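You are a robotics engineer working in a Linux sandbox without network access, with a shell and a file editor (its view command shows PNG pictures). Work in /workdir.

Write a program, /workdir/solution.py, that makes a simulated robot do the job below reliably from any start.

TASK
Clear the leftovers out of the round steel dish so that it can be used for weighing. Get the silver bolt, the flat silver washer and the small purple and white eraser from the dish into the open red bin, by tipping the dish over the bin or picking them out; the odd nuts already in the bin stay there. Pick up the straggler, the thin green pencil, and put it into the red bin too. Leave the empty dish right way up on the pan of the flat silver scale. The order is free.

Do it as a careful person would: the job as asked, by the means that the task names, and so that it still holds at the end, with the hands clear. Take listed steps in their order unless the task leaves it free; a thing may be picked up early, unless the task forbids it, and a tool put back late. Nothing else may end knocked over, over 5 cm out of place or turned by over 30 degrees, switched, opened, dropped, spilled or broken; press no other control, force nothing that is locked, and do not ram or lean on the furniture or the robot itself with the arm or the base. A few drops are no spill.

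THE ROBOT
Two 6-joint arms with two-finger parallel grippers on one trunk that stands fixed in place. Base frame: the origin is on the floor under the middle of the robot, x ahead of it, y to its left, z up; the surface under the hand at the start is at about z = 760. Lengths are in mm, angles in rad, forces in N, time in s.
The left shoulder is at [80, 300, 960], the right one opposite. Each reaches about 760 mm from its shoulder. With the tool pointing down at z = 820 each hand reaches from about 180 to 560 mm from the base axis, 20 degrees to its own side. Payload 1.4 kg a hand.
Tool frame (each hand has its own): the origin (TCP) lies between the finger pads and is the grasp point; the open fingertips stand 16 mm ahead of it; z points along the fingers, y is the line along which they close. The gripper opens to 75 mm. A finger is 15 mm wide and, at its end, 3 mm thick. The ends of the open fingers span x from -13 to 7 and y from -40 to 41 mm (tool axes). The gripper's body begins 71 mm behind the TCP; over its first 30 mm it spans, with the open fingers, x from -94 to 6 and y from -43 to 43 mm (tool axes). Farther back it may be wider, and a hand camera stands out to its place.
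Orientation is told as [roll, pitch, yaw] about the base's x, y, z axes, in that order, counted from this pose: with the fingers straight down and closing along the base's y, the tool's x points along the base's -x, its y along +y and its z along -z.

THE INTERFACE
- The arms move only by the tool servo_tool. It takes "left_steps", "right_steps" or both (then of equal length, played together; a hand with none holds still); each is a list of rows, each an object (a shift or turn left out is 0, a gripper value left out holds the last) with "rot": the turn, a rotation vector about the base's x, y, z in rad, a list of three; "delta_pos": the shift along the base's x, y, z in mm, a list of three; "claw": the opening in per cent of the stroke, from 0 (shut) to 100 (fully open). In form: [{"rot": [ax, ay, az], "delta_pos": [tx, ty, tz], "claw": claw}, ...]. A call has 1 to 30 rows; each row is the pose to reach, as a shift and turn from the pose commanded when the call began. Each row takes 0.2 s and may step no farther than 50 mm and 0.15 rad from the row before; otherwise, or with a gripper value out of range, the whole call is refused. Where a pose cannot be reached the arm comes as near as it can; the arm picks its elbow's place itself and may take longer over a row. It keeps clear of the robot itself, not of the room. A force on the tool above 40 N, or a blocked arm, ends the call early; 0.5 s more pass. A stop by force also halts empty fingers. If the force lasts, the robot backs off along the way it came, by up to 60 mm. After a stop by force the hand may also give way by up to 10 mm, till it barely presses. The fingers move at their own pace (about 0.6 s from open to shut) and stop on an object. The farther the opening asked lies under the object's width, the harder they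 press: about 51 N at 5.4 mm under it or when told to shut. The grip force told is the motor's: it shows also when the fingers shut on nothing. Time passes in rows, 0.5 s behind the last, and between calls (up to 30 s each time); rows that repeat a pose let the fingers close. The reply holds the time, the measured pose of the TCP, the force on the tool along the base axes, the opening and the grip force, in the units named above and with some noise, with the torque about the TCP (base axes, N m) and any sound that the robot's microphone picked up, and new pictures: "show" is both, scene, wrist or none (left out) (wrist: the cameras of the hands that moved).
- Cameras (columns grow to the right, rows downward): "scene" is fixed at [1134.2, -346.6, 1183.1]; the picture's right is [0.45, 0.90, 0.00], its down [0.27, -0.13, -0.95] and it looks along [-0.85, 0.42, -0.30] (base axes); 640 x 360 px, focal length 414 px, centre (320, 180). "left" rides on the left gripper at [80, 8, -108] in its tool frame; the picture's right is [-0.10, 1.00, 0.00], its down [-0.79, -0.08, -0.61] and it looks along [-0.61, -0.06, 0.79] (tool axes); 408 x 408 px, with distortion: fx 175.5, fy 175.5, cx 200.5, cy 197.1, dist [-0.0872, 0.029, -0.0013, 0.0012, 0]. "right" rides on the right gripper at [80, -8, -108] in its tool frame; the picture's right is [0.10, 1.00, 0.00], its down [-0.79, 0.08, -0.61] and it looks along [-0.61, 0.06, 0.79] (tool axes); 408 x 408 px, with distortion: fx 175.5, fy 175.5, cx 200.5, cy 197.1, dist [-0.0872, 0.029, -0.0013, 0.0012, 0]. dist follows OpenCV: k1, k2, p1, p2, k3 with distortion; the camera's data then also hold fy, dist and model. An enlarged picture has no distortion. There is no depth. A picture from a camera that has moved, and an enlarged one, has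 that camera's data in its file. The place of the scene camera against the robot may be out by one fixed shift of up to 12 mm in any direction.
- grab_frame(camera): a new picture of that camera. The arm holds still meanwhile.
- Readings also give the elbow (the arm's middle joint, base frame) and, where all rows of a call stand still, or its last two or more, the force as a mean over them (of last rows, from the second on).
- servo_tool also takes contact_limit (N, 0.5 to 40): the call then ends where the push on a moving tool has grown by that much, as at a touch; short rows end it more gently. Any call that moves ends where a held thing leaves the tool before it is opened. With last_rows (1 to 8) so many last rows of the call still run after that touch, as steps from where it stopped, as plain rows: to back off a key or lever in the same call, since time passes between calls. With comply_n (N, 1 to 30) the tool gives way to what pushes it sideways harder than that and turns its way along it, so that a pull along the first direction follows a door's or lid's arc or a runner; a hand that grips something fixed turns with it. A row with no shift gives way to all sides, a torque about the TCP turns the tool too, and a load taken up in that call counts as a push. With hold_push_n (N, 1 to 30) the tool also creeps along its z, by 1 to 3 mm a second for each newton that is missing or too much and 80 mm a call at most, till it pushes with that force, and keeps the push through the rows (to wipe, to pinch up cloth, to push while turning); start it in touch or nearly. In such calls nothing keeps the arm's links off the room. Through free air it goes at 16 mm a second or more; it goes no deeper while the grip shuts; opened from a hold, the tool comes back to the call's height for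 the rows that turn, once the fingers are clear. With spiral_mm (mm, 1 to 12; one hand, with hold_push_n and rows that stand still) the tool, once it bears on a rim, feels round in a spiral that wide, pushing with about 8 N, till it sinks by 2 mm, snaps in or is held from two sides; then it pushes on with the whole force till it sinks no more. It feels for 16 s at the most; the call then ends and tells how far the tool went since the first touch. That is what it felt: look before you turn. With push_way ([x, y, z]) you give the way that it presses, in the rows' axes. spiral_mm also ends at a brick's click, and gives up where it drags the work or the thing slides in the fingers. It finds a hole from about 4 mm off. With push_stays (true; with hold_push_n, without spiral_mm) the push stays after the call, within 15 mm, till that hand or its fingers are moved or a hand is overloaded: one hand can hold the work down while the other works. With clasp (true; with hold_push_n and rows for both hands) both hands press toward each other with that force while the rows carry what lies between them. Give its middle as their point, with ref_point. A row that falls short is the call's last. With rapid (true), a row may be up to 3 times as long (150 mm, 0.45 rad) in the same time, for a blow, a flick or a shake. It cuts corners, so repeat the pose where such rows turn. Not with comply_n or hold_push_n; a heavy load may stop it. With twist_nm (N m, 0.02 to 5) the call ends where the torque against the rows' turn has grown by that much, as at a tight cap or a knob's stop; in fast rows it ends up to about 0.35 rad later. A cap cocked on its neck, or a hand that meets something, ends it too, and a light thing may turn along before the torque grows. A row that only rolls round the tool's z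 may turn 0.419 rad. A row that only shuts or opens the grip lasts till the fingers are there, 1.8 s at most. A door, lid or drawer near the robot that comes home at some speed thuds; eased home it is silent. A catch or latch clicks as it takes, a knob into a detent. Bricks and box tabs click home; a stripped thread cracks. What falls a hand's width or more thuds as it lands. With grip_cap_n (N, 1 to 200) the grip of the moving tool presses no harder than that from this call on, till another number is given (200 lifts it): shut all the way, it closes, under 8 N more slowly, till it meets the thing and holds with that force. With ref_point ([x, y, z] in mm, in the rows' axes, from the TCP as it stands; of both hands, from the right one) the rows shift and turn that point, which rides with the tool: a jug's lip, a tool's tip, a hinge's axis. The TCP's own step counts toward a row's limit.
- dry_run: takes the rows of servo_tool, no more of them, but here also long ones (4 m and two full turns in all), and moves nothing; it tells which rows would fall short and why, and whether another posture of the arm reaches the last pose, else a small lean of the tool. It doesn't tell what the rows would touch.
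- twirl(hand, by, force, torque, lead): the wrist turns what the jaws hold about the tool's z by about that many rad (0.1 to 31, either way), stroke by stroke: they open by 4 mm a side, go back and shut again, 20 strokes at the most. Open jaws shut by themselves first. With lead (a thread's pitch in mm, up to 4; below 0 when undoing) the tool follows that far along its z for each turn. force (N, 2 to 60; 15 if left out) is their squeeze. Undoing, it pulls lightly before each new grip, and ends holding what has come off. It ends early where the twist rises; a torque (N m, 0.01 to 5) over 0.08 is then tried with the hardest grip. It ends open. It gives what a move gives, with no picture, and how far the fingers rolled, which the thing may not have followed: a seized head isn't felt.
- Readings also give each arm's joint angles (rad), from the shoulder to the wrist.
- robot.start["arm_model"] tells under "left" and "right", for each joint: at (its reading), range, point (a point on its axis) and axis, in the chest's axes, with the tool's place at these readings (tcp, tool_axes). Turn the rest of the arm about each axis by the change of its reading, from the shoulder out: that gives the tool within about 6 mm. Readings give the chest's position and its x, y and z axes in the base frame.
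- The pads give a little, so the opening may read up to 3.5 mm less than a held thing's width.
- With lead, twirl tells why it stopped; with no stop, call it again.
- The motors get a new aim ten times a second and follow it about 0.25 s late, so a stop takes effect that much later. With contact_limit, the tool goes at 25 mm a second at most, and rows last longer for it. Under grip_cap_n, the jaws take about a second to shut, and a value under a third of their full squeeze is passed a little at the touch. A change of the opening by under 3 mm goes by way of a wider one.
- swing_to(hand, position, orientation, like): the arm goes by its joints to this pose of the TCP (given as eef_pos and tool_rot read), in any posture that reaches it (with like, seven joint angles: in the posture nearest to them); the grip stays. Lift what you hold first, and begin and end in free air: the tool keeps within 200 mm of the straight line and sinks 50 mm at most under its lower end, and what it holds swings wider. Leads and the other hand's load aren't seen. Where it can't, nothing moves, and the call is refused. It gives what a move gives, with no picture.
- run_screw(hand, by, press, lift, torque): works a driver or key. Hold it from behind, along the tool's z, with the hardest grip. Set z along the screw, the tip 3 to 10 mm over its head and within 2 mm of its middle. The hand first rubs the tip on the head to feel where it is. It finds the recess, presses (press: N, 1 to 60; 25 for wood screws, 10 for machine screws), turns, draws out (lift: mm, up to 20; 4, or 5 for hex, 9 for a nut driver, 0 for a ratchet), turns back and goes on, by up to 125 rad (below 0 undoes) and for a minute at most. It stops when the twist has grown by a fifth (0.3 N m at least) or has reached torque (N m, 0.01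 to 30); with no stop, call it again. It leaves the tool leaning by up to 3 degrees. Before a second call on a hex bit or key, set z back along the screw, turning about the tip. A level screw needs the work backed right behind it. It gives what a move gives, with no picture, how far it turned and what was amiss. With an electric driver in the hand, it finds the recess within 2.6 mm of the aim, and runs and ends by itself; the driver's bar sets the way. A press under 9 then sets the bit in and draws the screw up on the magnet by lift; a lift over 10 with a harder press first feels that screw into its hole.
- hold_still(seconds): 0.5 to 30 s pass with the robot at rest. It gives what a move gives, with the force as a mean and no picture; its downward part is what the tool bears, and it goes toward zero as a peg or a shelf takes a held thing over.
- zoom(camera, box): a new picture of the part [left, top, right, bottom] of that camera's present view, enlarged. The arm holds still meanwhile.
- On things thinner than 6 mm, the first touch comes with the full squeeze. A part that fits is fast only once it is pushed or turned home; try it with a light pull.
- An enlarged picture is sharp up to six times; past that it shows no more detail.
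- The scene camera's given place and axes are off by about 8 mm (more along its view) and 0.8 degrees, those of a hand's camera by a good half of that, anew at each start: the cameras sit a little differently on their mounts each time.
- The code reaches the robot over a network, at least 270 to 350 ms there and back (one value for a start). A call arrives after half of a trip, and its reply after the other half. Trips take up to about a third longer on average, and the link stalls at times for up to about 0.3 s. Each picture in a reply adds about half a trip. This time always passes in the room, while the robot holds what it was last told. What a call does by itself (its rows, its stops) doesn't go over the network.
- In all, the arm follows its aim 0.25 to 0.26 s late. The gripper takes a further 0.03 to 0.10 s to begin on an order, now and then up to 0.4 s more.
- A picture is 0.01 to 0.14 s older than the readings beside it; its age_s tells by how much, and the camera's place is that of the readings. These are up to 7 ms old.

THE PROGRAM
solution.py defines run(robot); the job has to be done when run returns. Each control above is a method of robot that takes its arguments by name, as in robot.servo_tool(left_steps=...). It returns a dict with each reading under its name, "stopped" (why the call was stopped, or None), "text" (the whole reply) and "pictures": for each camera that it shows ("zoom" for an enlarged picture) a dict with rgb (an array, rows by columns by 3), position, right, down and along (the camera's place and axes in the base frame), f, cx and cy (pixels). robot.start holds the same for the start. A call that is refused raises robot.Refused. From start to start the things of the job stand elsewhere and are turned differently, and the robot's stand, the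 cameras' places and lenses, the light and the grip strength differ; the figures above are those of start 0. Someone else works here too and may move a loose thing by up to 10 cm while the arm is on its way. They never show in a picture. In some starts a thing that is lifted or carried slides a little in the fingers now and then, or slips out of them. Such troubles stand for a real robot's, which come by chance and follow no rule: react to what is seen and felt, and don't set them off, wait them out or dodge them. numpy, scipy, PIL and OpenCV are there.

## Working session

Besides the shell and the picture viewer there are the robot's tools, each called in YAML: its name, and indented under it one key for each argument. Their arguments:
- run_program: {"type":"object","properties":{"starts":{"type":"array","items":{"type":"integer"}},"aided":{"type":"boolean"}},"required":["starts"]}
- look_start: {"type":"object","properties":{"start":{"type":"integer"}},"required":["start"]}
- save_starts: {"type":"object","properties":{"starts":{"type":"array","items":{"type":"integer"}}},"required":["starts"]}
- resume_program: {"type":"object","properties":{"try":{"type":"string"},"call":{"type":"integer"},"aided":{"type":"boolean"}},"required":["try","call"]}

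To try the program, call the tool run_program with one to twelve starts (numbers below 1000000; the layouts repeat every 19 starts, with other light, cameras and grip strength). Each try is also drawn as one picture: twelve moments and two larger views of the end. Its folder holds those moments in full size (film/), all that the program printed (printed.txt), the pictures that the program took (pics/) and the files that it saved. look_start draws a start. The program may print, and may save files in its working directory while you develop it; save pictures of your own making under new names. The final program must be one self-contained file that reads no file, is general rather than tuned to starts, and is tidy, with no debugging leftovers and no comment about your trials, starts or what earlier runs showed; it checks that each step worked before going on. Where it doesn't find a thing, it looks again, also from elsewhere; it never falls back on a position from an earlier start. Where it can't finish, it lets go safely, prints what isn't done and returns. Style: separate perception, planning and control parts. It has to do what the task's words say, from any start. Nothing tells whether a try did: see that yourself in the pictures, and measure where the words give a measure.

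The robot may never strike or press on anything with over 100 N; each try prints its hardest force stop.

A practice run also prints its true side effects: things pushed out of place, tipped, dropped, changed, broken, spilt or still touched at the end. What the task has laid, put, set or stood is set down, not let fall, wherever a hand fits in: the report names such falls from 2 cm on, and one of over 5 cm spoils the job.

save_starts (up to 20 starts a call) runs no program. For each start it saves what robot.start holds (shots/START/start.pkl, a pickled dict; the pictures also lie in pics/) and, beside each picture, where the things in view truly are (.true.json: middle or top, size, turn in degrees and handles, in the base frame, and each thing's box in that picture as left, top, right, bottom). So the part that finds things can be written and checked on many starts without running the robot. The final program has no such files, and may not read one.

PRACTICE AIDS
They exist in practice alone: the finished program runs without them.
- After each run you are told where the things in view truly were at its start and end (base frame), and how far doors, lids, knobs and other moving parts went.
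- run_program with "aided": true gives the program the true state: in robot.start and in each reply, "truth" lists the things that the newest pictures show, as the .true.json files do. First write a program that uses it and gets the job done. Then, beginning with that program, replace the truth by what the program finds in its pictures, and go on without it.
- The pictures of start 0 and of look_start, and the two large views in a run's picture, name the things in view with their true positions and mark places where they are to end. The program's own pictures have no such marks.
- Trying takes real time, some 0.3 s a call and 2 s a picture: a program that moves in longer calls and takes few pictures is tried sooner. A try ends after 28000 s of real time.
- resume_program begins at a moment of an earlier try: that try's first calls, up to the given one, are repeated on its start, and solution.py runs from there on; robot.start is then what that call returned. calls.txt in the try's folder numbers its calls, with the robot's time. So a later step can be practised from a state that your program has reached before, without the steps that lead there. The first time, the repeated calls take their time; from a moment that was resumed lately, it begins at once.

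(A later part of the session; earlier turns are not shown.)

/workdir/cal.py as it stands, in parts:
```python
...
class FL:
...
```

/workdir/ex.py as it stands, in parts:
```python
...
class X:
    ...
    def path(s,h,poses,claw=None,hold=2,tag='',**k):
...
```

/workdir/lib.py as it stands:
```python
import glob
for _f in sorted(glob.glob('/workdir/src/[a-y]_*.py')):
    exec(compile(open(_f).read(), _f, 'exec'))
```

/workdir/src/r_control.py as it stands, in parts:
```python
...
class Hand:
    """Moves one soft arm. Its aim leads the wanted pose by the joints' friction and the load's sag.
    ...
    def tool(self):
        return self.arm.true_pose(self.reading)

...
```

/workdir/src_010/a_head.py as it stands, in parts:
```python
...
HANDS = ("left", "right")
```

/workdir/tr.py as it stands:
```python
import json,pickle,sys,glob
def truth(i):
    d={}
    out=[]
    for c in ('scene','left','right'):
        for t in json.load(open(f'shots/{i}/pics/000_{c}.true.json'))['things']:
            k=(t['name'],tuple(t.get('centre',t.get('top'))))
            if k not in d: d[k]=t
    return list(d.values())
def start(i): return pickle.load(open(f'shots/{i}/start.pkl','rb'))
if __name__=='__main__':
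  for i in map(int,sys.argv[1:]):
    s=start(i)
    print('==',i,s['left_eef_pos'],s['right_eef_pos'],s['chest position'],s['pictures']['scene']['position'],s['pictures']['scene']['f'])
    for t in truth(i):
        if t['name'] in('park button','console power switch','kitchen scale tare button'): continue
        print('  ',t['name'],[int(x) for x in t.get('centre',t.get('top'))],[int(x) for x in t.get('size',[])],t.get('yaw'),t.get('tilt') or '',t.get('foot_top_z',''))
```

```bash
cd /workdir; cat build.py devtail.py pm.sh t33.py dbg.py; cat mock.py
```

```text
"""build.py dev|final : concatenate src into solution.py"""
import glob,re,sys
code=''.join(open(f).read() for f in sorted(glob.glob('/workdir/src/[a-y]_*.py')))
if sys.argv[1]=='final':
    code=re.sub(r'(?m)^ *trace\(self, .*\n','',code)
else:
    code+='\n\n'+open('/workdir/devtail.py').read()
open('/workdir/solution.py','w').write(code)
import sys, time, pickle, traceback
np.set_printoptions(precision=2,suppress=True,linewidth=200)
_NAMES={'dish':'steel parts dish','bin':'parts bin','scale':'kitchen scale','pencil':'pencil'}
_NOW=[0]; _T={}; _LOG=[]; _OUT=None; _VIEWS=[]
def _short(t): return '%s%s y%s t%s'%(t['name'][-6:],[int(x) for x in t['centre']],t.get('yaw'),t.get('tilt',0))
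def _say(*a): print(*a,file=_OUT,flush=True)
class _Rec:
    def __init__(s,robot):
        s._r=robot; s.start=robot.start; s.Refused=robot.Refused; _LOG.append(('start',{},robot.start)); s.note(robot.start)
    def note(s,r):
        _NOW[0]=r.get('time',_NOW[0])
        for t in r.get('truth',[]):
            if t['name'] in(*_NAMES.values(),'bolt','washer','eraser'):
                old=_T.get(t['name']); _T[t['name']]=t
                if old and np.linalg.norm(np.subtract(old['centre'],t['centre']))>3 and (t['name'] in('parts bin','kitchen scale') or t['name'] in('pencil','steel parts dish') and max(old['centre'][2],t['centre'][2])<783): _say('   !!! MOVED',_short(old),_short(t))
        for l in r['text'].split('\n'):
            if l.startswith('heard') : _say('   ',len(_LOG)-1,r['time'],l)
        if r.get('stopped'): _say('   STOPPED',r['stopped'])
    def __getattr__(s,n):
        f=getattr(s._r,n)
        def call(**k):
            r=f(**k); _LOG.append((n,k,r)); s.note(r); return r
        return call
def trace(job,what,*a):
    head='%3d %5.1f %s'%(len(_LOG)-1,_NOW[0],what)
    if what=='spot':
        name,sg,view=a; t=_T.get(_NAMES[name]); o=''
        if sg is not None:
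            o='%s yaw %.0f w%.2f s%.2f tilt %s'%(sg.frame[:3,3].round(0),np.degrees(yaw_of(sg.frame)),sg.weight,sg.seen,np.degrees(sg.tilt[:2]).round(1))
            if t: o+=' | err %s %.0f'%((sg.frame[:3,3]-t['centre']+UP*t['size'][2]/2).round(0),0 if name=='dish' else np.degrees(wrap(yaw_of(sg.frame)-np.radians(t['yaw']))))
        _say(head,name,o); _VIEWS.append((len(_LOG)-1,name,view.camera.frame,sg and (sg.frame,sg.support,sg.seen,sg.tilt)))
    elif what=='held':
        d=inverse(a[2])@a[1]; tip=apply(a[2],[(0,0,16)])[0]; _say(head,'%.2f r%.0f h%.0f'%(a[0],np.hypot(*tip[:2]),tip[2]),np.degrees(turn_vector(d[:3,:3])).round(0),'lean %.0f'%np.degrees(np.arcsin(a[2][:3,0]@DISH_WALL)),_short(_T[_NAMES['dish']]) if _T else '')
    elif what=='down':
        h=min(job.arms.hands.values(),key=lambda h:gap(h.tool,a[1])[0]); _say(head,a[0],h.tool[:3,3]-a[1][:3,3],_short(_T[_NAMES[a[0]]]) if _T else '')
    else: _say(head,*[np.round(x,2) if isinstance(x,(float,np.ndarray)) else x for x in a])
_run=run
def run(robot):
    global _OUT
    _OUT=open('out.txt','w'); t0=time.time(); c0=time.process_time()
    try: _run(_Rec(robot))
    except Exception: _say(traceback.format_exc()); print(traceback.format_exc().splitlines()[-1])
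    finally:
        _say('real %.0f cpu %.0f'%(time.time()-t0,time.process_time()-c0),[_short(t) for t in _T.values()])
        pickle.dump(_LOG,open('log.pkl','wb')); pickle.dump(_VIEWS,open('views.pkl','wb'))
#!/bin/bash
# pm.sh EVENTS first last : mock on two cores
export OMP_NUM_THREADS=1 OPENBLAS_NUM_THREADS=1
python mock.py -e $1 $(seq $2 2 $3) > v/m1.txt 2>&1 & python mock.py -e $1 $(seq $(($2+1)) 2 $3) > v/m2.txt 2>&1; wait; cat v/m1.txt v/m2.txt
from cal import *
run=sys.argv[1]; l=L(run); link=FL(l[0][2]); side=sys.argv[2]; h=Hand(link,side)
for n in map(int,sys.argv[3:]):
    nm,k,r=l[n]; link.reading=r; q=h.angles
    rows=k.get(side+'_steps',[])
    print(n,nm,len(rows),'d',np.round(rows[-1]['delta_pos']) if rows else '','pos',h.tool[:3,3].round(0),'q',np.degrees(q).round(0),'slack %.2f'%h.arm.slack(q),'F',r[side+'_force'],'t',r['time'],r['stopped'] and r['stopped'][:50])
from lib import *
from vv import *
import t4
np.set_printoptions(precision=2,suppress=True,linewidth=200)
NAMES={'dish':'steel parts dish','bin':'parts bin','scale':'kitchen scale','pencil':'pencil'}
def V(run): return pickle.load(open(f'/workdir/runs/{run}/views.pkl','rb'))
def pic(l,n): 
    ps=l[n][2]['pictures']; k=list(ps)[0]; return k,ps[k]
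def rp(r,h): return pose(r[h+'_eef_pos'],Rotation.from_euler('xyz',r[h+'_tool_rot']).as_matrix()@TOOL_DOWN)
def shot(run,n,rows=300):
    l=L(run); c,p=pic(l,n); im=p['rgb'].copy()
    for m,name,cf,sg in V(run):
        if m==n and sg:
            f=sg[0]
            if c in HANDS:
                piv=rp(l[n][2],c)[:3,3]; sp=turn(-sg[3]); f=pose(piv-sp@piv,sp)@f
            t4.draw(im,Camera.of(p).at(cf),{name:f})
    im=im[:rows]; cv2.putText(im,f'{run[-7:]}:{n}',(3,12),0,.45,(255,255,0)); return im
def show(items,cols=4,name='v/a.png',rows=260): sheet([shot(r,n,rows) for r,n in items],cols,name)
"""mock.py [-v] [-e EVENTS] starts... : logic test with true poses instead of pictures"""
from lib import *
from tr import *
import traceback,time
NAMES={'dish':'steel parts dish','bin':'parts bin','scale':'kitchen scale','pencil':'pencil'}
class Refused(Exception): pass
class Mock:
    Refused=Refused
    def __init__(s,i,events,seed):
        s.start=start(i); s.rnd=np.random.default_rng(seed); T={t['name']:t for t in truth(i)}; s.ev=set(events); s.t=0; s.log=[]
        s.T={n:flat_pose(*T[tn]['centre'][:2],760,np.radians(T[tn]['yaw'])) for n,tn in NAMES.items()}
        class L: reading=s.start
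        s.H={h:Hand(L,h) for h in HANDS}; s.tool={h:s.H[h].tool for h in HANDS}; s.cmd=dict(s.tool); s.w={h:75. for h in HANDS}; s.held={h:None for h in HANDS}
        s.cam={h:inverse(s.tool[h])@Camera.of(s.start['pictures'][h]).frame for h in HANDS}; s.full=True; s.worst=99
    def inside(s,n,p,size): return np.all(np.abs(apply(inverse(s.T[n]),p[None])[0,:2])<size[:2]/2)
    def level(s,p): return 778 if s.inside('scale',p,SCALE_SIZE) else 764 if s.inside('bin',p,BIN_SIZE) else 760
    def drop(s,h):
        n=s.held[h][0]; s.held[h]=None; f=s.T[n]; z=s.level(f[:3,3])
        if f[2,3]-z>15: s.log.append('fall %s %.0f'%(n,f[2,3]-z))
        s.T[n]=flat_pose(*f[:2,3],z,yaw_of(f))
    def servo_tool(s,**k):
        (key,rows),=[x for x in k.items() if x[0].endswith('steps')]; h=key[:-6]; c0=s.cmd[h]; stopped=None; assert len(rows)<=30
        for r in rows:
            s.t+=.2; c=pose(c0[:3,3]+r['delta_pos'],turn(r['rot'])@c0[:3,:3]); d,a=gap(c,s.cmd[h]); assert d<=50 and a<=.15; s.cmd[h]=c; arm=s.H[h].arm
            if arm.slack(arm.inverse(c))<-.02: s.log.append('unreachable')
            if s.held[h]:
                n,g=s.held[h]; b=moved_balls(c@inverse(g),THING_BALLS[n]); c=shifted(c,UP*max(0,s.level(b[:,:3].mean(0))-(b[:,2]-b[:,3]).min())); s.T[n]=c@inverse(g)
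                if n=='dish' and s.T[n][2,2]>.9 and 'stuck2' in s.ev: s.ev.remove('stuck2')
                if n=='dish' and s.T[n][2,2]<0 and 'stuck' in s.ev: s.ev.remove('stuck'); s.ev.add('stuck2')
                if n=='dish' and s.T[n][2,2]<0 and s.full and 'stuck2' not in s.ev:
                    lip=apply(s.T[n],ring(74,42,36)); s.full=False
                    if not s.inside('bin',lip[lip[:,2].argmin()],BIN_SIZE-40): s.log.append('SPILL')
                if 'slip'+n in s.ev and s.T[n][2,3]>790: s.ev.remove('slip'+n); s.drop(h); s.w[h]=0; stopped='the held thing left the tool'; s.tool[h]=s.cmd[h]=c; break
                if 'swing'+n in s.ev and s.T[n][2,3]>830: s.ev.remove('swing'+n); s.held[h]=(n,g@pose(axes=turn((0,s.rnd.choice([-.35,.35]),0))))
            else:
                tip=apply(c,[(0,0,16)])[0]; dd=s.T['dish']; lv=dd[2,3]+17 if np.linalg.norm((tip-dd[:3,3])[:2])<74 else s.level(tip)
                c=shifted(c,UP*max(0,lv-tip[2]))
            s.tool[h]=c
            if 'claw' in r:
                w=r['claw']*.75; tip=apply(c,[(0,0,16)])[0]
                if w>10 and s.held[h]: s.drop(h)
                if w==0 and s.w[h]>10:
                    p=apply(inverse(s.T['pencil']),tip[None])[0]; d=apply(inverse(s.T['dish']),tip[None])[0]
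                    n='pencil' if abs(p[0])<80 and abs(p[1])<12 and p[2]<6 else 'dish' if abs(np.hypot(*d[:2])-64)<12 and d[2]<35 else None
                    if n=='dish': s.T[n]=s.T[n]@flat_pose(0,0,0,np.arctan2(d[1],d[0]))
                    s.held[h]=n and (n,inverse(s.T[n])@c)
                s.w[h]=4. if s.held[h] else w
            for n in s.T:
                if 'move'+n in s.ev and np.linalg.norm((c-s.T[n])[:3,3])<(260 if n=='bin' and s.held[h] else 0 if n=='bin' else 140):
                    s.ev.remove('move'+n); R={'bin':125,'dish':78,'scale':125,'pencil':35}
                    for _ in range(300):
                        f=shifted(s.T[n],heading(s.rnd.uniform(0,7))*s.rnd.uniform(40,100))
                        if all(np.linalg.norm((f-s.T[m])[:2,3])>min(R[n]+R[m],np.linalg.norm((s.T[n]-s.T[m])[:2,3])) for m in s.T if m!=n): s.T[n]=f; break
        s.t+=.9; return s.read(stopped)
    def read(s,stopped=None):
        r={'stopped':stopped,'time':s.t,'text':''}
        for h in HANDS: r.update({h+'_eef_pos':s.tool[h][:3,3],h+'_tool_rot':Rotation.from_matrix(s.tool[h][:3,:3]@TOOL_DOWN).as_euler('xyz'),h+'_grip_width':s.w[h]})
        return r
    def grab_frame(s,camera):
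        p=dict(s.start['pictures'][camera]); s.t+=.5
        if camera in HANDS: f=s.tool[camera]@s.cam[camera]; p.update(position=f[:3,3],right=f[:3,0],down=f[:3,1],along=f[:3,2])
        return {'pictures':{camera:p}}
def patch(M):
    for n,S in SHAPES.items():
        def see(view,n=n):
            seen=view.open_at(view.camera.project(apply(M.T[n],KEY_POINTS[n]))).mean()
            if view.tool is None and 'blind'+n in M.ev or seen<.15 or any(x and x[0]==n for x in M.held.values()) and M.T[n][2,3]>775: return None
            return Sighting(shifted(M.T[n],M.rnd.normal(size=3)*(10 if view.tool is None else 2)*np.array([1,1,0])),1.,min(1,seen*1.5))
        S.find=lambda view,h,lo,hi,see=see,n=n: see(view) if np.all(M.T[n][:2,3]>np.subtract(lo,40)) and np.all(M.T[n][:2,3]<np.add(hi,40)) else None
        S.near=lambda view,g,reach=0,see=see,n=n: (see(view) if np.linalg.norm((g-M.T[n])[:2,3])<25 else None) or Sighting(g,.1,1)
    D,B=SHAPES['dish'],SHAPES['bin']
    D.fit_held=lambda view,g:([x[1] for x in M.held.values() if x][0],1.)
    D.contents=lambda view,f: apply(f,np.repeat([(45,0,14),(-40,0,14)],500,0))[:1000*M.full]
    B.shows_inside=lambda view,f,mask:300*(M.inside('bin',M.T['pencil'][:3,3],BIN_SIZE) if mask.dtype==bool else not M.full); B.overlap=lambda view,f,*a: 1-np.linalg.norm((f-M.T['bin'])[:2,3])/100
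import lib
lib.mount_error=lambda *a:None; THING_WEIGHTS["dish"]=0; Hand.FRICTION*=0
V='-v' in sys.argv; ev=sys.argv[sys.argv.index('-e')+1].split(',') if '-e' in sys.argv else []
def tr_(job,what,*a):
    if what=='SETBACK': M.log.append(str(a[0]))
    if V and what not in('spot','held','down'): print('  %.0f'%M.t,what,*[np.round(x,2) if isinstance(x,(float,np.ndarray)) else x for x in a])
lib.trace=tr_; lib.print=lambda *a: M.log.append(a[0]) if not a[0].startswith('setback') else 0
for i in [int(a) for a in sys.argv[1:] if a.isdigit()]:
    M=Mock(i%19,ev,i); patch(M); t0=time.time()
    try: run(M)
    except Exception: M.log.append(traceback.format_exc()[-420:])
    off=np.linalg.norm(M.T['dish'][:3,3]-apply(M.T['scale'],SCALE_PAN[None])[0]); ok=off<20 and not M.full and M.inside('bin',M.T['pencil'][:3,3],BIN_SIZE)
    print(i,'ok' if ok else 'FAIL','%.0fs/%.0f'%(M.t,time.time()-t0),[(k,len(list(g))) for k,g in itertools.groupby(M.log)] or '',flush=True)
```

```bash
cd /workdir; ls runs | tail -12; python t33.py 011_start27 left 43 44 45 46 47 48 49 50 92 93 94 95 96 97 98 99 100 101 102; python - <<'E'
from lib import *
from tr import *
from cal import *
l=L('011_start27')
for n in (47,48,99,101):
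    print(n,l[n][0],l[n][1]); print(l[n][2]['text']); print()
E
```

```text
010_start12
010_start2
010_start8
010_start9
011_start13
011_start14
011_start15
011_start16
011_start17
011_start18
011_start27
011_start28
43 servo_tool 15 d [ 139. -308.    7.] pos [565.  62. 968.] q [-25.  37.  52.  54. -14.  61.] slack 0.66 F [-5.8, 3.2, -4.5] t 118.6 None
44 servo_tool 14 d [-113. -320.  -87.] pos [ 459. -250.  874.] q [-52.  67.  25.  37. -16.  35.] slack 0.18 F [-5.9, 8.5, -3.6] t 122.2 None
45 grab_frame 0 d  pos [ 459. -250.  874.] q [-52.  67.  25.  37. -16.  35.] slack 0.18 F [-5.9, 8.5, -3.6] t 122.2 None
46 grab_frame 0 d  pos [ 459. -250.  874.] q [-52.  67.  25.  37. -16.  35.] slack 0.18 F [-5.9, 8.5, -3.6] t 122.2 None
47 servo_tool 2 d [ 5.  4. -1.] pos [ 459. -248.  852.] q [-51.  66.  32.  30. -19.  36.] slack 0.30 F [8.2, -12.0, -3.0] t 126.4 None
48 servo_tool 2 d [-0. -2. 10.] pos [ 452. -243.  848.] q [-52.  66.  33.  32. -19.  35.] slack 0.32 F [0.8, 0.3, -0.8] t 128.1 stopped in row 2 (left hand): the arm was blocked;
49 servo_tool 6 d [-1.  2. 43.] pos [ 446. -235.  860.] q [-51.  61.  40.  28. -19.  35.] slack 0.45 F [5.7, -7.9, -3.6] t 130.2 None
50 servo_tool 7 d [ 3. -5. 74.] pos [ 453. -244.  931.] q [-51.  55.  41.  26. -20.  35.] slack 0.47 F [5.7, -8.5, -1.9] t 132.4 None
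92 grab_frame 0 d  pos [588.  -7. 881.] q [-22.  48.  65.  20. -17. -83.] slack 0.60 F [-1.0, 1.0, 1.6] t 224.9 None
93 servo_tool 12 d [-29. -70.   4.] pos [556. -79. 881.] q [-38.  52.  48.  34.  10. -28.] slack 0.58 F [-5.8, 5.1, 0.7] t 229.0 None
94 grab_frame 0 d  pos [556. -79. 881.] q [-38.  52.  48.  34.  10. -28.] slack 0.58 F [-5.8, 5.1, 0.7] t 229.0 None
95 servo_tool 5 d [ 29. -13. -50.] pos [586. -96. 832.] q [-38.  66.  34.  34.  10. -28.] slack 0.34 F [-8.9, 6.2, -0.3] t 231.4 None
96 grab_frame 0 d  pos [586. -96. 832.] q [-38.  66.  34.  34.  10. -28.] slack 0.34 F [-8.9, 6.2, -0.3] t 231.4 None
97 servo_tool 2 d [14.  1. -1.] pos [602. -96. 839.] q [-37.  71.  22.  40.   9. -28.] slack 0.13 F [-13.8, 11.4, 0.5] t 233.2 None
98 servo_tool 2 d [ -3.   3. -11.] pos [594. -90. 811.] q [-37.  72.  24.  40.  10. -28.] slack 0.16 F [4.9, -4.9, 0.2] t 234.4 None
99 servo_tool 3 d [10. -8. 35.] pos [605. -98. 850.] q [-37.  71.  20.  41.  10. -28.] slack 0.10 F [-5.4, 3.8, -0.4] t 235.9 None
100 grab_frame 0 d  pos [605. -98. 850.] q [-37.  71.  20.  41.  10. -28.] slack 0.10 F [-5.4, 3.8, -0.4] t 235.9 None
101 servo_tool 5 d [  3.  -1. -56.] pos [607. -99. 810.] q [-37.  77.  16.  41.  10. -28.] slack 0.02 F [-5.7, 3.6, -3.3] t 238.6 stopped in row 5 (left hand): the force on the too
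102 servo_tool 6 d [ 1. -1. 68.] pos [ 612. -104.  894.] q [-37.  61.  37.  24.   9. -28.] slack 0.39 F [8.6, -7.0, 0.3] t 240.6 None
47 servo_tool {'left_steps': [{'delta_pos': [4.612647072992502, 3.7980492359868663, -1.2605568590880694], 'rot': [-0.042807214769372055, -0.021731867520999173, -0.035607855255693176]}, {'delta_pos': [4.612647072992502, 3.7980492359868663, -1.2605568590880694], 'rot': [-0.04280721476937202, -0.02173186752099916, -0.03560785525569314]}]}
time: 126.4
left_eef_pos: [458.6, -247.8, 852.3]
left_tool_rot: [0.468, -0.848, -1.904]
left_force: [8.2, -12.0, -3.0]
left_wrist_torque: [0.07, 0.24, 0.05]
left_grip_width: 4.7
left_grasp_force: 58.0
left_joint angles: [0.899, 1.159, 0.0, 0.796, 0.29, 1.241, -0.63]
left_elbow: [220.3, 94.6, 1069.8]
right_eef_pos: [205.4, -499.9, 987.5]
right_tool_rot: [0.0, 0.028, -0.784]
right_force: [0.9, -0.2, 0.7]
right_wrist_torque: [0.0, 0.05, 0.0]
right_grip_width: 74.8
right_grasp_force: 0.0
right_joint angles: [-0.916, 0.096, 0.0, 1.7, 1.374, 1.574, -0.133]
right_elbow: [87.7, -336.5, 1222.2]
left joints allow a turn about the tool's z of: [1.396, -2.618]
chest position: [0.0, 0.0, 960.2]
chest axes: [[1.0, 0.0, -0.0001], [0.0, 1.0, 0.0], [0.0001, 0.0, 1.0]]

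48 servo_tool {'left_steps': [{'delta_pos': [-0.1729263396111378, -2.184720981869475, 9.918426060509319], 'rot': [-0.01960286297381423, -0.0009256868188425553, 0.003868925614091505]}, {'delta_pos': [-0.1729263396111378, -2.184720981869475, 9.918426060509319], 'rot': [-0.019602862973814226, -0.0009256868188425485, 0.0038689256140914965]}]}
time: 128.1
left_eef_pos: [451.7, -242.7, 847.8]
left_tool_rot: [0.403, -0.84, -1.848]
left_force: [0.8, 0.3, -0.8]
left_wrist_torque: [0.02, 0.14, 0.06]
left_grip_width: 4.7
left_grasp_force: 58.4
left_joint angles: [0.901, 1.148, 0.0, 0.813, 0.318, 1.237, -0.611]
left_elbow: [222.9, 93.5, 1070.7]
right_eef_pos: [205.2, -499.8, 987.4]
right_tool_rot: [0.0, 0.028, -0.784]
right_force: [-0.6, 0.6, 0.0]
right_wrist_torque: [0.02, -0.03, -0.01]
right_grip_width: 74.8
right_grasp_force: 0.1
right_joint angles: [-0.916, 0.096, 0.0, 1.702, 1.374, 1.574, -0.133]
right_elbow: [87.7, -336.5, 1222.2]
left joints allow a turn about the tool's z of: [1.396, -2.618]
chest position: [0.0, 0.0, 960.2]
chest axes: [[1.0, 0.0, 0.0], [0.0, 1.0, 0.0], [0.0, 0.0, 1.0]]
stops so far: 1
stopped in row 2 (left hand): the arm was blocked; the commanded pose is now the measured one

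99 servo_tool {'left_steps': [{'delta_pos': [7.077620531795674, -5.241903937596106, 24.43634532696069], 'rot': [-0.02882847694014993, -0.03963823420654806, -0.00015261607066613828]}, {'delta_pos': [10.273435329562744, -7.597327836476538, 34.8383581155224], 'rot': [-0.04170541453660045, -0.05782662227266854, -0.0003051368861845319]}, {'delta_pos': [10.273435329562744, -7.597327836476538, 34.8383581155224], 'rot': [-0.04170541453660046, -0.057826622272668514, -0.0003051368861845496]}]}
time: 235.9
left_eef_pos: [605.3, -97.9, 849.5]
left_tool_rot: [-0.36, -0.787, 0.074]
left_force: [-5.4, 3.8, -0.4]
left_wrist_torque: [0.02, -0.04, -0.03]
left_grip_width: 28.1
left_grasp_force: 0.0
left_joint angles: [0.642, 1.241, 0.0, 0.592, 0.473, 1.74, 0.489]
left_elbow: [277.8, 137.6, 1046.5]
right_eef_pos: [212.2, -499.4, 993.1]
right_tool_rot: [-0.037, -0.051, -0.79]
right_force: [-0.6, -0.5, -2.0]
right_wrist_torque: [-0.04, -0.01, -0.06]
right_grip_width: 74.9
right_grasp_force: 0.1
right_joint angles: [-0.883, 0.037, 0.0, 1.73, 1.323, 1.602, -0.091]
right_elbow: [79.6, -321.7, 1222.7]
left joints allow a turn about the tool's z of: [2.618, -1.571]
chest position: [0.0, 0.0, 960.2]
chest axes: [[1.0, 0.0, 0.0], [0.0, 1.0, 0.0], [0.0, 0.0, 1.0]]
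stops so far: 1

101 servo_tool {'left_steps': [{'delta_pos': [-0.7833627593603296, 1.0934887376149476, -22.35290589175952], 'rot': [0.016913182507953862, 0.024977133098555617, -0.002541886599834531]}, {'delta_pos': [0.5295886328057122, 0.14042094363830415, -33.43455092471163], 'rot': [0.020316756097652912, 0.03250389910068143, -0.005220159319586831]}, {'delta_pos': [1.9013560281584887, -0.7001146452466855, -44.51143210200587], 'rot': [0.02417699812105084, 0.03968950113437459, -0.007279823165777677]}, {'delta_pos': [3.0877828602028785, -1.1470155976620902, -55.6083480020402], 'rot': [0.0287053761160618, 0.04638128788136883, -0.008425146814616308]}, {'delta_pos': [3.0877828602028785, -1.1470155976620902, -55.6083480020402], 'rot': [0.028705376116061804, 0.0463812878813688, -0.008425146814616279]}]}
time: 238.6
left_eef_pos: [607.0, -99.4, 809.6]
left_tool_rot: [-0.335, -0.766, 0.054]
left_force: [-5.7, 3.6, -3.3]
left_wrist_torque: [0.06, 0.0, 0.06]
left_grip_width: 28.1
left_grasp_force: 0.1
left_joint angles: [0.641, 1.347, 0.0, 0.518, 0.466, 1.738, 0.487]
left_elbow: [281.3, 133.4, 1016.9]
right_eef_pos: [212.3, -499.5, 993.0]
right_tool_rot: [-0.037, -0.051, -0.79]
right_force: [0.8, 0.5, -1.1]
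right_wrist_torque: [-0.02, -0.02, 0.04]
right_grip_width: 74.9
right_grasp_force: 0.0
right_joint angles: [-0.881, 0.037, 0.0, 1.73, 1.323, 1.604, -0.091]
right_elbow: [79.6, -321.7, 1222.7]
left joints allow a turn about the tool's z of: [0.524, -1.571]
chest position: [0.0, 0.0, 960.2]
chest axes: [[1.0, 0.0, 0.0], [0.0, 1.0, 0.0], [0.0, 0.0, 1.0]]
stops so far: 2, the hardest at 40 N
stopped in row 5 (left hand): the force on the tool passed its limit at 40 N (the readings are from after the stop); the commanded pose is now the measured one
```

```bash
cd /workdir; cat runs/011_start27/out.txt | cut -c1-170
```

```text
  5  10.5 spot bin [507. 292. 752.] yaw -146 w0.66 s1.00 tilt [ 0.6 -0.2] | err [ 1.  2. -8.] -0
  5  10.5 spot dish [538.  59. 752.] yaw 0 w0.98 s1.00 tilt [ 0.4 -0.2] | err [ 2. -1. -8.] 0
  5  10.5 spot scale [ 516. -240.  752.] yaw -90 w1.12 s1.00 tilt [0.6 0.1] | err [-0. -0. -8.] 0
  5  10.5 spot pencil [ 629. -107.  760.] yaw -7 w1.00 s1.00 tilt [-0. -0.] | err [  1. -21.   0.] 1
  7  28.0 spot bin [507. 295. 767.] yaw -148 w0.65 s0.99 tilt [-0.9  4.9] | err [1. 5. 7.] -2
  7  28.0 tilt left [-0.29  4.46  0.  ] 5.97
  9  33.3 spot pencil [ 640. -108.  766.] yaw -11 w0.89 s1.00 tilt [-0. -0.] | err [ 12. -22.   6.] -3
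  9  33.3 plan left pencil -inf
 11  37.5 spot bin [512. 291. 771.] yaw -148 w0.72 s1.00 tilt [ 0.1 -0.2] | err [ 6.  1. 12.] -2
 11  37.5 tilt left [-0.23  4.35  0.  ] 8.67
 13  42.9 spot scale [ 503. -261.  781.] yaw -92 w1.22 s0.90 tilt [1.3 1.9] | err [-13. -21.  21.] -2
 13  42.9 tilt left [-0.51  5.48  0.  ] 14.63
 16  55.5 spot dish [524.  43. 769.] yaw 0 w1.07 s0.98 tilt [0.8 3.3] | err [-12. -17.   9.] 0
 16  55.5 contents 2032
 16  55.5 plan left dish -2.06
 19  65.7 spot dish [524.  41. 780.] yaw 0 w0.93 s1.00 tilt [ 0.3 -1.6] | err [-12. -19.  20.] 0
 19  65.7 spot dish [525.  42. 780.] yaw 0 w0.92 s1.00 tilt [ 0.6 -1.7] | err [-11. -18.  20.] 0
 22  71.2 spot dish [526.  45. 779.] yaw 0 w0.87 s1.00 tilt [ 0.4 -0.6] | err [-10. -15.  19.] 0
 22  71.2 spot dish [525.  45. 779.] yaw 0 w0.86 s1.00 tilt [ 0.4 -0.8] | err [-11. -15.  19.] 0
 26  80.4 down dish [ 7.02 -5.17 -5.46] s dish[536, 60, 781] y-90.0 t0
 28  83.8 shut dish 4.7
 29  86.3 hold dish 4.7
 30  86.3 held 0.86 r61 h18 [-3. -4.  5.] lean 44 s dish[521, 63, 843] y-84.0 t2
 30  86.3 pour -1.19
 32  94.5 hold dish 4.7
 33  94.5 held 0.88 r57 h16 [5. 0. 0.] lean 44 s dish[484, 390, 946] y-143.0 t37
 34  94.5 spot bin [507. 287. 771.] yaw -147 w0.37 s0.62 tilt [-1.3  1.2] | err [ 1. -3. 12.] -1
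 34  94.5 confirm bin 6.36 0.01
    36 101.5 heard: thud, thud
    37 103.7 heard: thud
 39 107.8 poured
 41 113.1 hold dish 4.7
 42 113.1 held 0.88 r59 h18 [-2.  1. -1.] lean 46 s dish[488, 382, 948] y-146.0 t39
 42 113.1 place -1.15
 44 122.2 hold dish 4.7
 45 122.2 held 0.76 r61 h20 [-1.  2. -0.] lean 48 s dish[533, -220, 832] y-156.0 t7
 46 122.2 spot scale [ 505. -264.  788.] yaw -91 w0.85 s0.68 tilt [0.5 2.4] | err [-11. -24.  28.] -1
 46 122.2 confirm scale 8.15 0.03
 46 122.2 place -0.91
   STOPPED stopped in row 2 (left hand): the arm was blocked; the commanded pose is now the measured one
 48 128.1 SETBACK the left arm was stopped in row 2 (left hand): the arm was blocked; the commanded pose is now the measured one
 50 132.4 place -0.0
 51 135.8 hold dish 4.6
 52 135.8 held 0.86 r62 h21 [-1.  0.  1.] lean 48 s dish[525, 76, 820] y-143.0 t5
 52 135.8 place -0.0
 54 141.3 met 6.93
 61 158.1 spot scale [ 519. -248.  761.] yaw -92 w1.39 s1.00 tilt [2.3 3.2] | err [ 3. -8.  1.] -2
 61 158.1 tilt right [1.96 2.99 0.  ] 0.64
 63 165.3 spot dish [539.  79. 776.] yaw 0 w0.97 s0.94 tilt [ 1.3 -0.2] | err [ 6.  9. 16.] 0
 63 165.3 contents 0
 63 165.3 plan right dish -0.75
 66 171.9 spot dish [534.  89. 776.] yaw 0 w0.91 s1.00 tilt [1.9 1.8] | err [ 1. 19. 16.] 0
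 66 171.9 spot dish [534.  88. 775.] yaw 0 w0.91 s1.00 tilt [1.5 1.7] | err [ 1. 18. 15.] 0
 69 177.6 spot dish [534.  85. 774.] yaw 0 w0.87 s0.87 tilt [0.4 0.1] | err [ 1. 15. 14.] 0
 69 177.6 spot dish [534.  85. 774.] yaw 0 w0.87 s0.88 tilt [ 0.1 -0.1] | err [ 1. 15. 14.] 0
 75 189.3 down dish [ 2.34  2.11 -8.44] s dish[533, 70, 781] y-144.0 t0
   !!! MOVED s dish[533, 70, 781] y-144.0 t0 s dish[539, 76, 781] y-143.0 t0
 77 192.7 shut dish 4.6
 78 195.4 hold dish 4.6
 79 195.4 held 0.89 r68 h19 [-1.  3.  1.] lean 23 s dish[533, 71, 842] y-143.0 t3
 79 195.4 place -0.73
 80 200.2 hold dish 4.6
 81 200.2 held 0.84 r67 h18 [ 1. -1.  1.] lean 22 s dish[526, -251, 837] y164.0 t5
 82 200.2 spot scale [ 522. -241.  769.] yaw -93 w1.01 s0.60 tilt [-0.3  2.5] | err [ 6. -1.  9.] -3
 82 200.2 confirm scale 11.12 0.01
 82 200.2 place -0.84
 84 207.1 met 7.4
 90 219.7 spot bin [507. 293. 769.] yaw -148 w0.63 s0.90 tilt [-0.5 -0.4] | err [1. 3. 9.] -2
 90 219.7 tilt left [-0.76  5.32  0.  ] 11.73
 92 224.9 spot pencil [ 630. -103.  772.] yaw -10 w0.93 s1.00 tilt [-0. -0.] | err [  2. -17.  12.] -2
 92 224.9 plan left pencil -1.29
 94 229.0 spot pencil [ 640. -111.  772.] yaw -10 w0.93 s1.00 tilt [-0. -0.] | err [ 12. -25.  12.] -2
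 94 229.0 spot pencil [ 640. -111.  772.] yaw -10 w0.93 s1.00 tilt [-0. -0.] | err [ 12. -25.  12.] -2
 96 231.4 spot pencil [ 656. -110.  772.] yaw -9 w0.85 s1.00 tilt [-0. -0.] | err [ 28. -24.  12.] -1
 96 231.4 spot pencil [ 656. -110.  772.] yaw -9 w0.83 s1.00 tilt [-0. -0.] | err [ 28. -24.  12.] -1
100 235.9 spot pencil [ 658. -113.  772.] yaw -9 w0.83 s1.00 tilt [-0. -0.] | err [ 30. -27.  12.] -1
100 235.9 spot pencil [ 658. -113.  772.] yaw -9 w0.83 s1.00 tilt [-0. -0.] | err [ 30. -27.  12.] -1
   STOPPED stopped in row 5 (left hand): the force on the tool passed its limit at 40 N (the readings are from after the stop); the commanded pose is now the measured one
101 238.6 SETBACK the left arm was stopped in row 5 (left hand): the force on the tool passed its limit at 40 N (the readings are from after the stop); the commanded pose
105 247.1 spot bin [507. 293. 770.] yaw -147 w0.58 s1.00 tilt [ 0.1 -0.2] | err [ 1.  3. 10.] -1
105 247.1 tilt left [-0.71  5.19  0.  ] 10.7
107 252.1 spot pencil [ 635. -105.  771.] yaw -10 w0.93 s1.00 tilt [-0. -0.] | err [  7. -19.  11.] -2
107 252.1 plan left pencil -1.96
111 264.6 spot scale [ 519. -245.  766.] yaw -93 w1.12 s1.00 tilt [0.7 0.6] | err [ 3. -5.  6.] -3
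111 264.6 tilt right [2.3  3.31 0.  ] 3.14
113 270.6 spot pencil [634. -83. 763.] yaw -10 w0.97 s1.00 tilt [-0. -0.] | err [6. 3. 3.] -2
113 270.6 plan right pencil -0.18
116 277.3 spot pencil [648. -71. 763.] yaw -10 w0.89 s1.00 tilt [-0. -0.] | err [20. 15.  3.] -2
116 277.3 spot pencil [648. -71. 763.] yaw -10 w0.87 s1.00 tilt [-0. -0.] | err [20. 15.  3.] -2
119 280.6 spot pencil [642. -70. 763.] yaw -10 w0.92 s1.00 tilt [-0. -0.] | err [14. 16.  3.] -2
119 280.6 spot pencil [642. -70. 763.] yaw -10 w0.92 s1.00 tilt [-0. -0.] | err [14. 16.  3.] -2
122 284.2 spot pencil [655. -79. 763.] yaw -11 w0.78 s1.00 tilt [-0. -0.] | err [27.  7.  3.] -3
122 284.2 spot pencil [656. -79. 763.] yaw -11 w0.78 s1.00 tilt [-0. -0.] | err [28.  7.  3.] -3
125 287.4 spot pencil [651. -76. 763.] yaw -10 w0.80 s1.00 tilt [-0. -0.] | err [23. 10.  3.] -2
125 287.4 spot pencil [651. -76. 763.] yaw -10 w0.80 s1.00 tilt [-0. -0.] | err [23. 10.  3.] -2
128 293.1 down pencil [ 2.69  1.24 13.  ] pencil[628, -86, 764] y-8.0 t0
   !!! MOVED pencil[628, -86, 764] y-8.0 t0 pencil[628, -81, 764] y-7.0 t15
130 296.5 shut pencil 5.2
131 296.5 spot pencil [616. -68. 780.] yaw -13 w0.71 s0.50 tilt [-0. -0.] | err [-12.  13.  20.] -6
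132 299.1 hold pencil 5.2
132 299.1 place -0.0
133 301.4 hold pencil 5.2
133 301.4 place -0.0
136 306.5 met 4.06
144 329.2 spot pencil [550.  45. 771.] yaw 16 w0.99 s1.00 tilt [-0. -0.] | err [ -6. -22.  11.] -2
144 329.2 plan left pencil -0.23
147 338.9 spot pencil [555.  49. 771.] yaw 17 w1.00 s1.00 tilt [-0. -0.] | err [ -1. -18.  11.] -1
147 338.9 spot pencil [555.  49. 771.] yaw 17 w1.00 s1.00 tilt [-0. -0.] | err [ -1. -18.  11.] -1
149 341.3 spot pencil [556.  50. 771.] yaw 17 w1.00 s1.00 tilt [-0. -0.] | err [ -0. -17.  11.] -1
149 341.3 spot pencil [556.  50. 771.] yaw 17 w1.00 s1.00 tilt [-0. -0.] | err [ -0. -17.  11.] -1
154 349.4 down pencil [ 0.54  0.28 -0.23] pencil[556, 67, 764] y18.0 t18
   !!! MOVED pencil[556, 67, 764] y18.0 t18 pencil[557, 64, 764] y19.0 t22
156 352.9 shut pencil 5.3
157 352.9 spot pencil [555.  49. 774.] yaw 19 w0.40 s0.50 tilt [-0. -0.] | err [ -2. -15.  14.] -0
158 355.7 hold pencil 5.3
158 355.7 into bin -0.09
160 359.5 spot bin [506. 295. 769.] yaw -147 w0.58 s0.96 tilt [0.4 0.1] | err [-0.  5. 10.] -1
160 359.5 tilt left [-0.49  5.26  0.  ] 10.04
160 359.5 into bin -0.09
163 365.4 spot bin [507. 290. 767.] yaw -147 w0.78 s0.59 tilt [-0.4  0.9] | err [1. 0. 7.] -1
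163 365.4 confirm bin 5.09 0.0
163 365.4 hold pencil 5.3
166 372.7 met 9.41
172 384.3 spot bin [507. 295. 769.] yaw -147 w0.55 s0.97 tilt [ 0.2 -0.2] | err [1. 5. 9.] -1
172 384.3 tilt left [-0.37  5.18  0.  ] 9.42
172 384.3 in bin pencil 170
175 392.4 spot scale [ 520. -239.  769.] yaw -93 w1.12 s1.00 tilt [2.  0.1] | err [4. 1. 9.] -3
175 392.4 tilt right [3.29 3.35 0.  ] 6.02
175 392.4 spot dish [ 541. -255.  790.] yaw 0 w1.06 s1.00 tilt [-1.  -0.9] | err [ 4. -9. 12.] 0
177 399.0 spot dish [ 543. -250.  790.] yaw 0 w1.06 s1.00 tilt [-1.2 -1.3] | err [ 6. -4. 12.] 0
177 399.0 contents 70
177 399.0 off pan 15.27
180 407.9 spot bin [507. 294. 768.] yaw -148 w0.57 s0.97 tilt [-0.4 -0.3] | err [1. 4. 8.] -2
180 407.9 tilt left [-0.6   5.07  0.  ] 8.69
180 407.9 in bin eraser 87
real 623 cpu 63 ['bolt[566, 231, 789] y128.0 t132', 'ts bin[506, 290, 822] y-146.0 t0', 'eraser[578, 240, 775] y-124.0 t90', 'washer[519, 275, 765] y160.0 t0', 'pencil[51
```

```bash
cd /workdir; cat > t34.py <<'E'
from cal import *
import glob,os
rows=[]
for run in sorted(os.listdir('runs')):
    if not os.path.exists(f'runs/{run}/log.pkl') or run[:3]<'008': continue
    l=L(run); link=FL(l[0][2]); H={s:Hand(link,s) for s in HANDS}
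    for n,(nm,k,r) in enumerate(l):
        if nm!='servo_tool': continue
        side=[s for s in HANDS if s+'_steps' in k][0]; link.reading=r; h=H[side]; q=h.angles
        F=np.array(r[side+'_force']); rows.append((np.degrees(q[2]),np.linalg.norm(F),h.tool[2,3]))
        if r['stopped']: print(run,n,side,len(k[side+'_steps']),np.degrees(q).round(0),h.tool[:3,3].round(0),r['stopped'][:80])
a=np.array(rows)
for lo in range(10,130,10):
    m=(a[:,0]>=lo)&(a[:,0]<lo+10)
    if m.any(): print(lo,m.sum(),np.percentile(a[m,1],[50,90,100]).round(1))
E
python t34.py
```

```text
008_start2 46 left 8 [-39.  33.  83.  11.  19.   8.] [520.   1. 892.] stopped in row 8 (left hand): the held thing left the tool; the commanded pose i
011_start17 116 left 6 [-27.  64.  28.  79.  -6. -65.] [502.  11. 829.] stopped in row 6 (left hand): the held thing left the tool; the commanded pose i
011_start27 48 left 2 [-52.  66.  33.  32. -19.  35.] [ 452. -243.  848.] stopped in row 2 (left hand): the arm was blocked; the commanded pose is now the
011_start27 101 left 5 [-37.  77.  16.  41.  10. -28.] [607. -99. 810.] stopped in row 5 (left hand): the force on the tool passed its limit at 40 N (th
10 2 [10.4 12.7 13.2]
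20 33 [ 6.6 11.6 17.9]
30 134 [ 5.2 10.5 15.8]
40 251 [ 4.9  8.9 15.3]
50 211 [ 5.2  7.9 14. ]
60 229 [ 3.8  6.7 11. ]
70 132 [3.2 6.4 9. ]
80 260 [ 3.5  6.1 14.4]
90 83 [ 3.   5.8 18.8]
100 80 [3.  5.6 9.5]
110 44 [ 2.8  5.9 14.6]
120 33 [ 2.7  5.3 10.9]
```

```bash
cd /workdir; ls runs/008_start2 runs/011_start17; grep -n -B8 -A14 STOPPED runs/008_start2/out.txt | cut -c1-170; grep -n -B8 -A8 STOPPED runs/011_start17/out.txt | cut -c1-170
```

```text
runs/008_start2:
calls.txt
film
film.png
log.pkl
out.txt
pics
printed.txt
solution.py
views.pkl

runs/011_start17:
calls.txt
film
film.png
log.pkl
out.txt
pics
printed.txt
solution.py
views.pkl
15- 32  72.2 spot bin [457. 335. 757.] yaw -27 w0.50 s0.94 tilt [0.9 0.7] | err [ 9. 13. -2.] -2
16- 34  78.4 spot scale [ 540. -244.  766.] yaw -89 w0.92 s1.00 tilt [-0.2  1. ] | err [ 1. -4.  6.] 1
17- 36  82.3 spot dish [581.  62. 762.] yaw 1 w0.51 s1.00 tilt [ 0.2 -3.9] | err [22.  2.  2.] 0
18- 36  82.3 dish plan -3.11
19- 38  89.7 spot dish [560.  59. 765.] yaw -0 w0.64 s1.00 tilt [-0.6  0.8] | err [ 1. -1.  5.] 0
20- 41  93.2 spot dish [551.  60. 767.] yaw -1 w0.61 s1.00 tilt [0.2 1.6] | err [-8.  0.  7.] 0
21- 44  98.9 down dish [ 0.27 -1.14  0.32] s dish[559, 60, 781] y-90.0 t0
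22- 45 100.9 shut dish 3.1
23:   STOPPED stopped in row 8 (left hand): the held thing left the tool; the commanded pose is now the measured one
24-Traceback (most recent call last):
25-  File "solution.py", line 1513, in run
26-    try: _run(_Rec(robot))
27-         ~~~~^^^^^^^^^^^^^
28-  File "solution.py", line 1471, in run
29-    Job(robot).do()
30-    ~~~~~~~~~~~~~^^
31-  File "solution.py", line 1457, in do
32-    self.pick_dish(hand, True)
33-    ~~~~~~~~~~~~~~^^^^^^^^^^^^
34-  File "solution.py", line 1416, in pick_dish
35-    self.pick(hand, "dish", choose, Planner.DISH_OPENING)
36-    ~~~~~~~~~^^^^^^^^^^^^^^^^^^^^^^^^^^^^^^^^^^^^^^^^^^^^
37-  File "solution.py", line 1338, in pick
82-107 279.2 spot pencil [530.  23. 751.] yaw -143 w0.93 s1.00 tilt [-0. -0.] | err [12.  2. -9.] -1
83-107 279.2 spot pencil [530.  23. 751.] yaw -143 w0.93 s1.00 tilt [-0. -0.] | err [12.  2. -9.] -1
84-109 281.6 spot pencil [530.  23. 751.] yaw -143 w0.90 s1.00 tilt [-0. -0.] | err [12.  2. -9.] -1
85-109 281.6 spot pencil [531.  24. 751.] yaw -143 w0.90 s1.00 tilt [-0. -0.] | err [13.  3. -9.] -1
86-112 287.2 down pencil [-0.65  0.07 11.22] pencil[518, 21, 764] y-142.0 t0
87-114 290.7 shut pencil 5.4
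88-115 290.7 spot pencil [517.  13. 764.] yaw -143 w0.60 s0.50 tilt [-0. -0.] | err [-2. -7.  4.] -2
89-   !!! MOVED pencil[519, 20, 764] y-141.0 t4 pencil[526, 11, 764] y-136.0 t36
90:   STOPPED stopped in row 6 (left hand): the held thing left the tool; the commanded pose is now the measured one
91-116 293.4 SETBACK the pencil slipped out
92-122 304.4 spot bin [419. 273. 755.] yaw 34 w0.56 s0.94 tilt [-0.4  1.3] | err [ 3. 13. -5.] -0
93-122 304.4 tilt left [ 0.84 -0.53  0.  ] -7.12
94-124 308.4 spot pencil [530.  11. 753.] yaw -137 w0.98 s1.00 tilt [-0. -0.] | err [ 4. -0. -7.] -1
95-124 308.4 plan left pencil -1.03
96-127 330.9 spot pencil [529.   7. 753.] yaw -137 w0.98 s1.00 tilt [-0. -0.] | err [ 3. -4. -7.] -1
97-127 330.9 spot pencil [529.   7. 753.] yaw -137 w0.98 s1.00 tilt [-0. -0.] | err [ 3. -4. -7.] -1
98-129 333.3 spot pencil [527.   3. 753.] yaw -137 w0.96 s1.00 tilt [-0. -0.] | err [ 1. -8. -7.] -1
```

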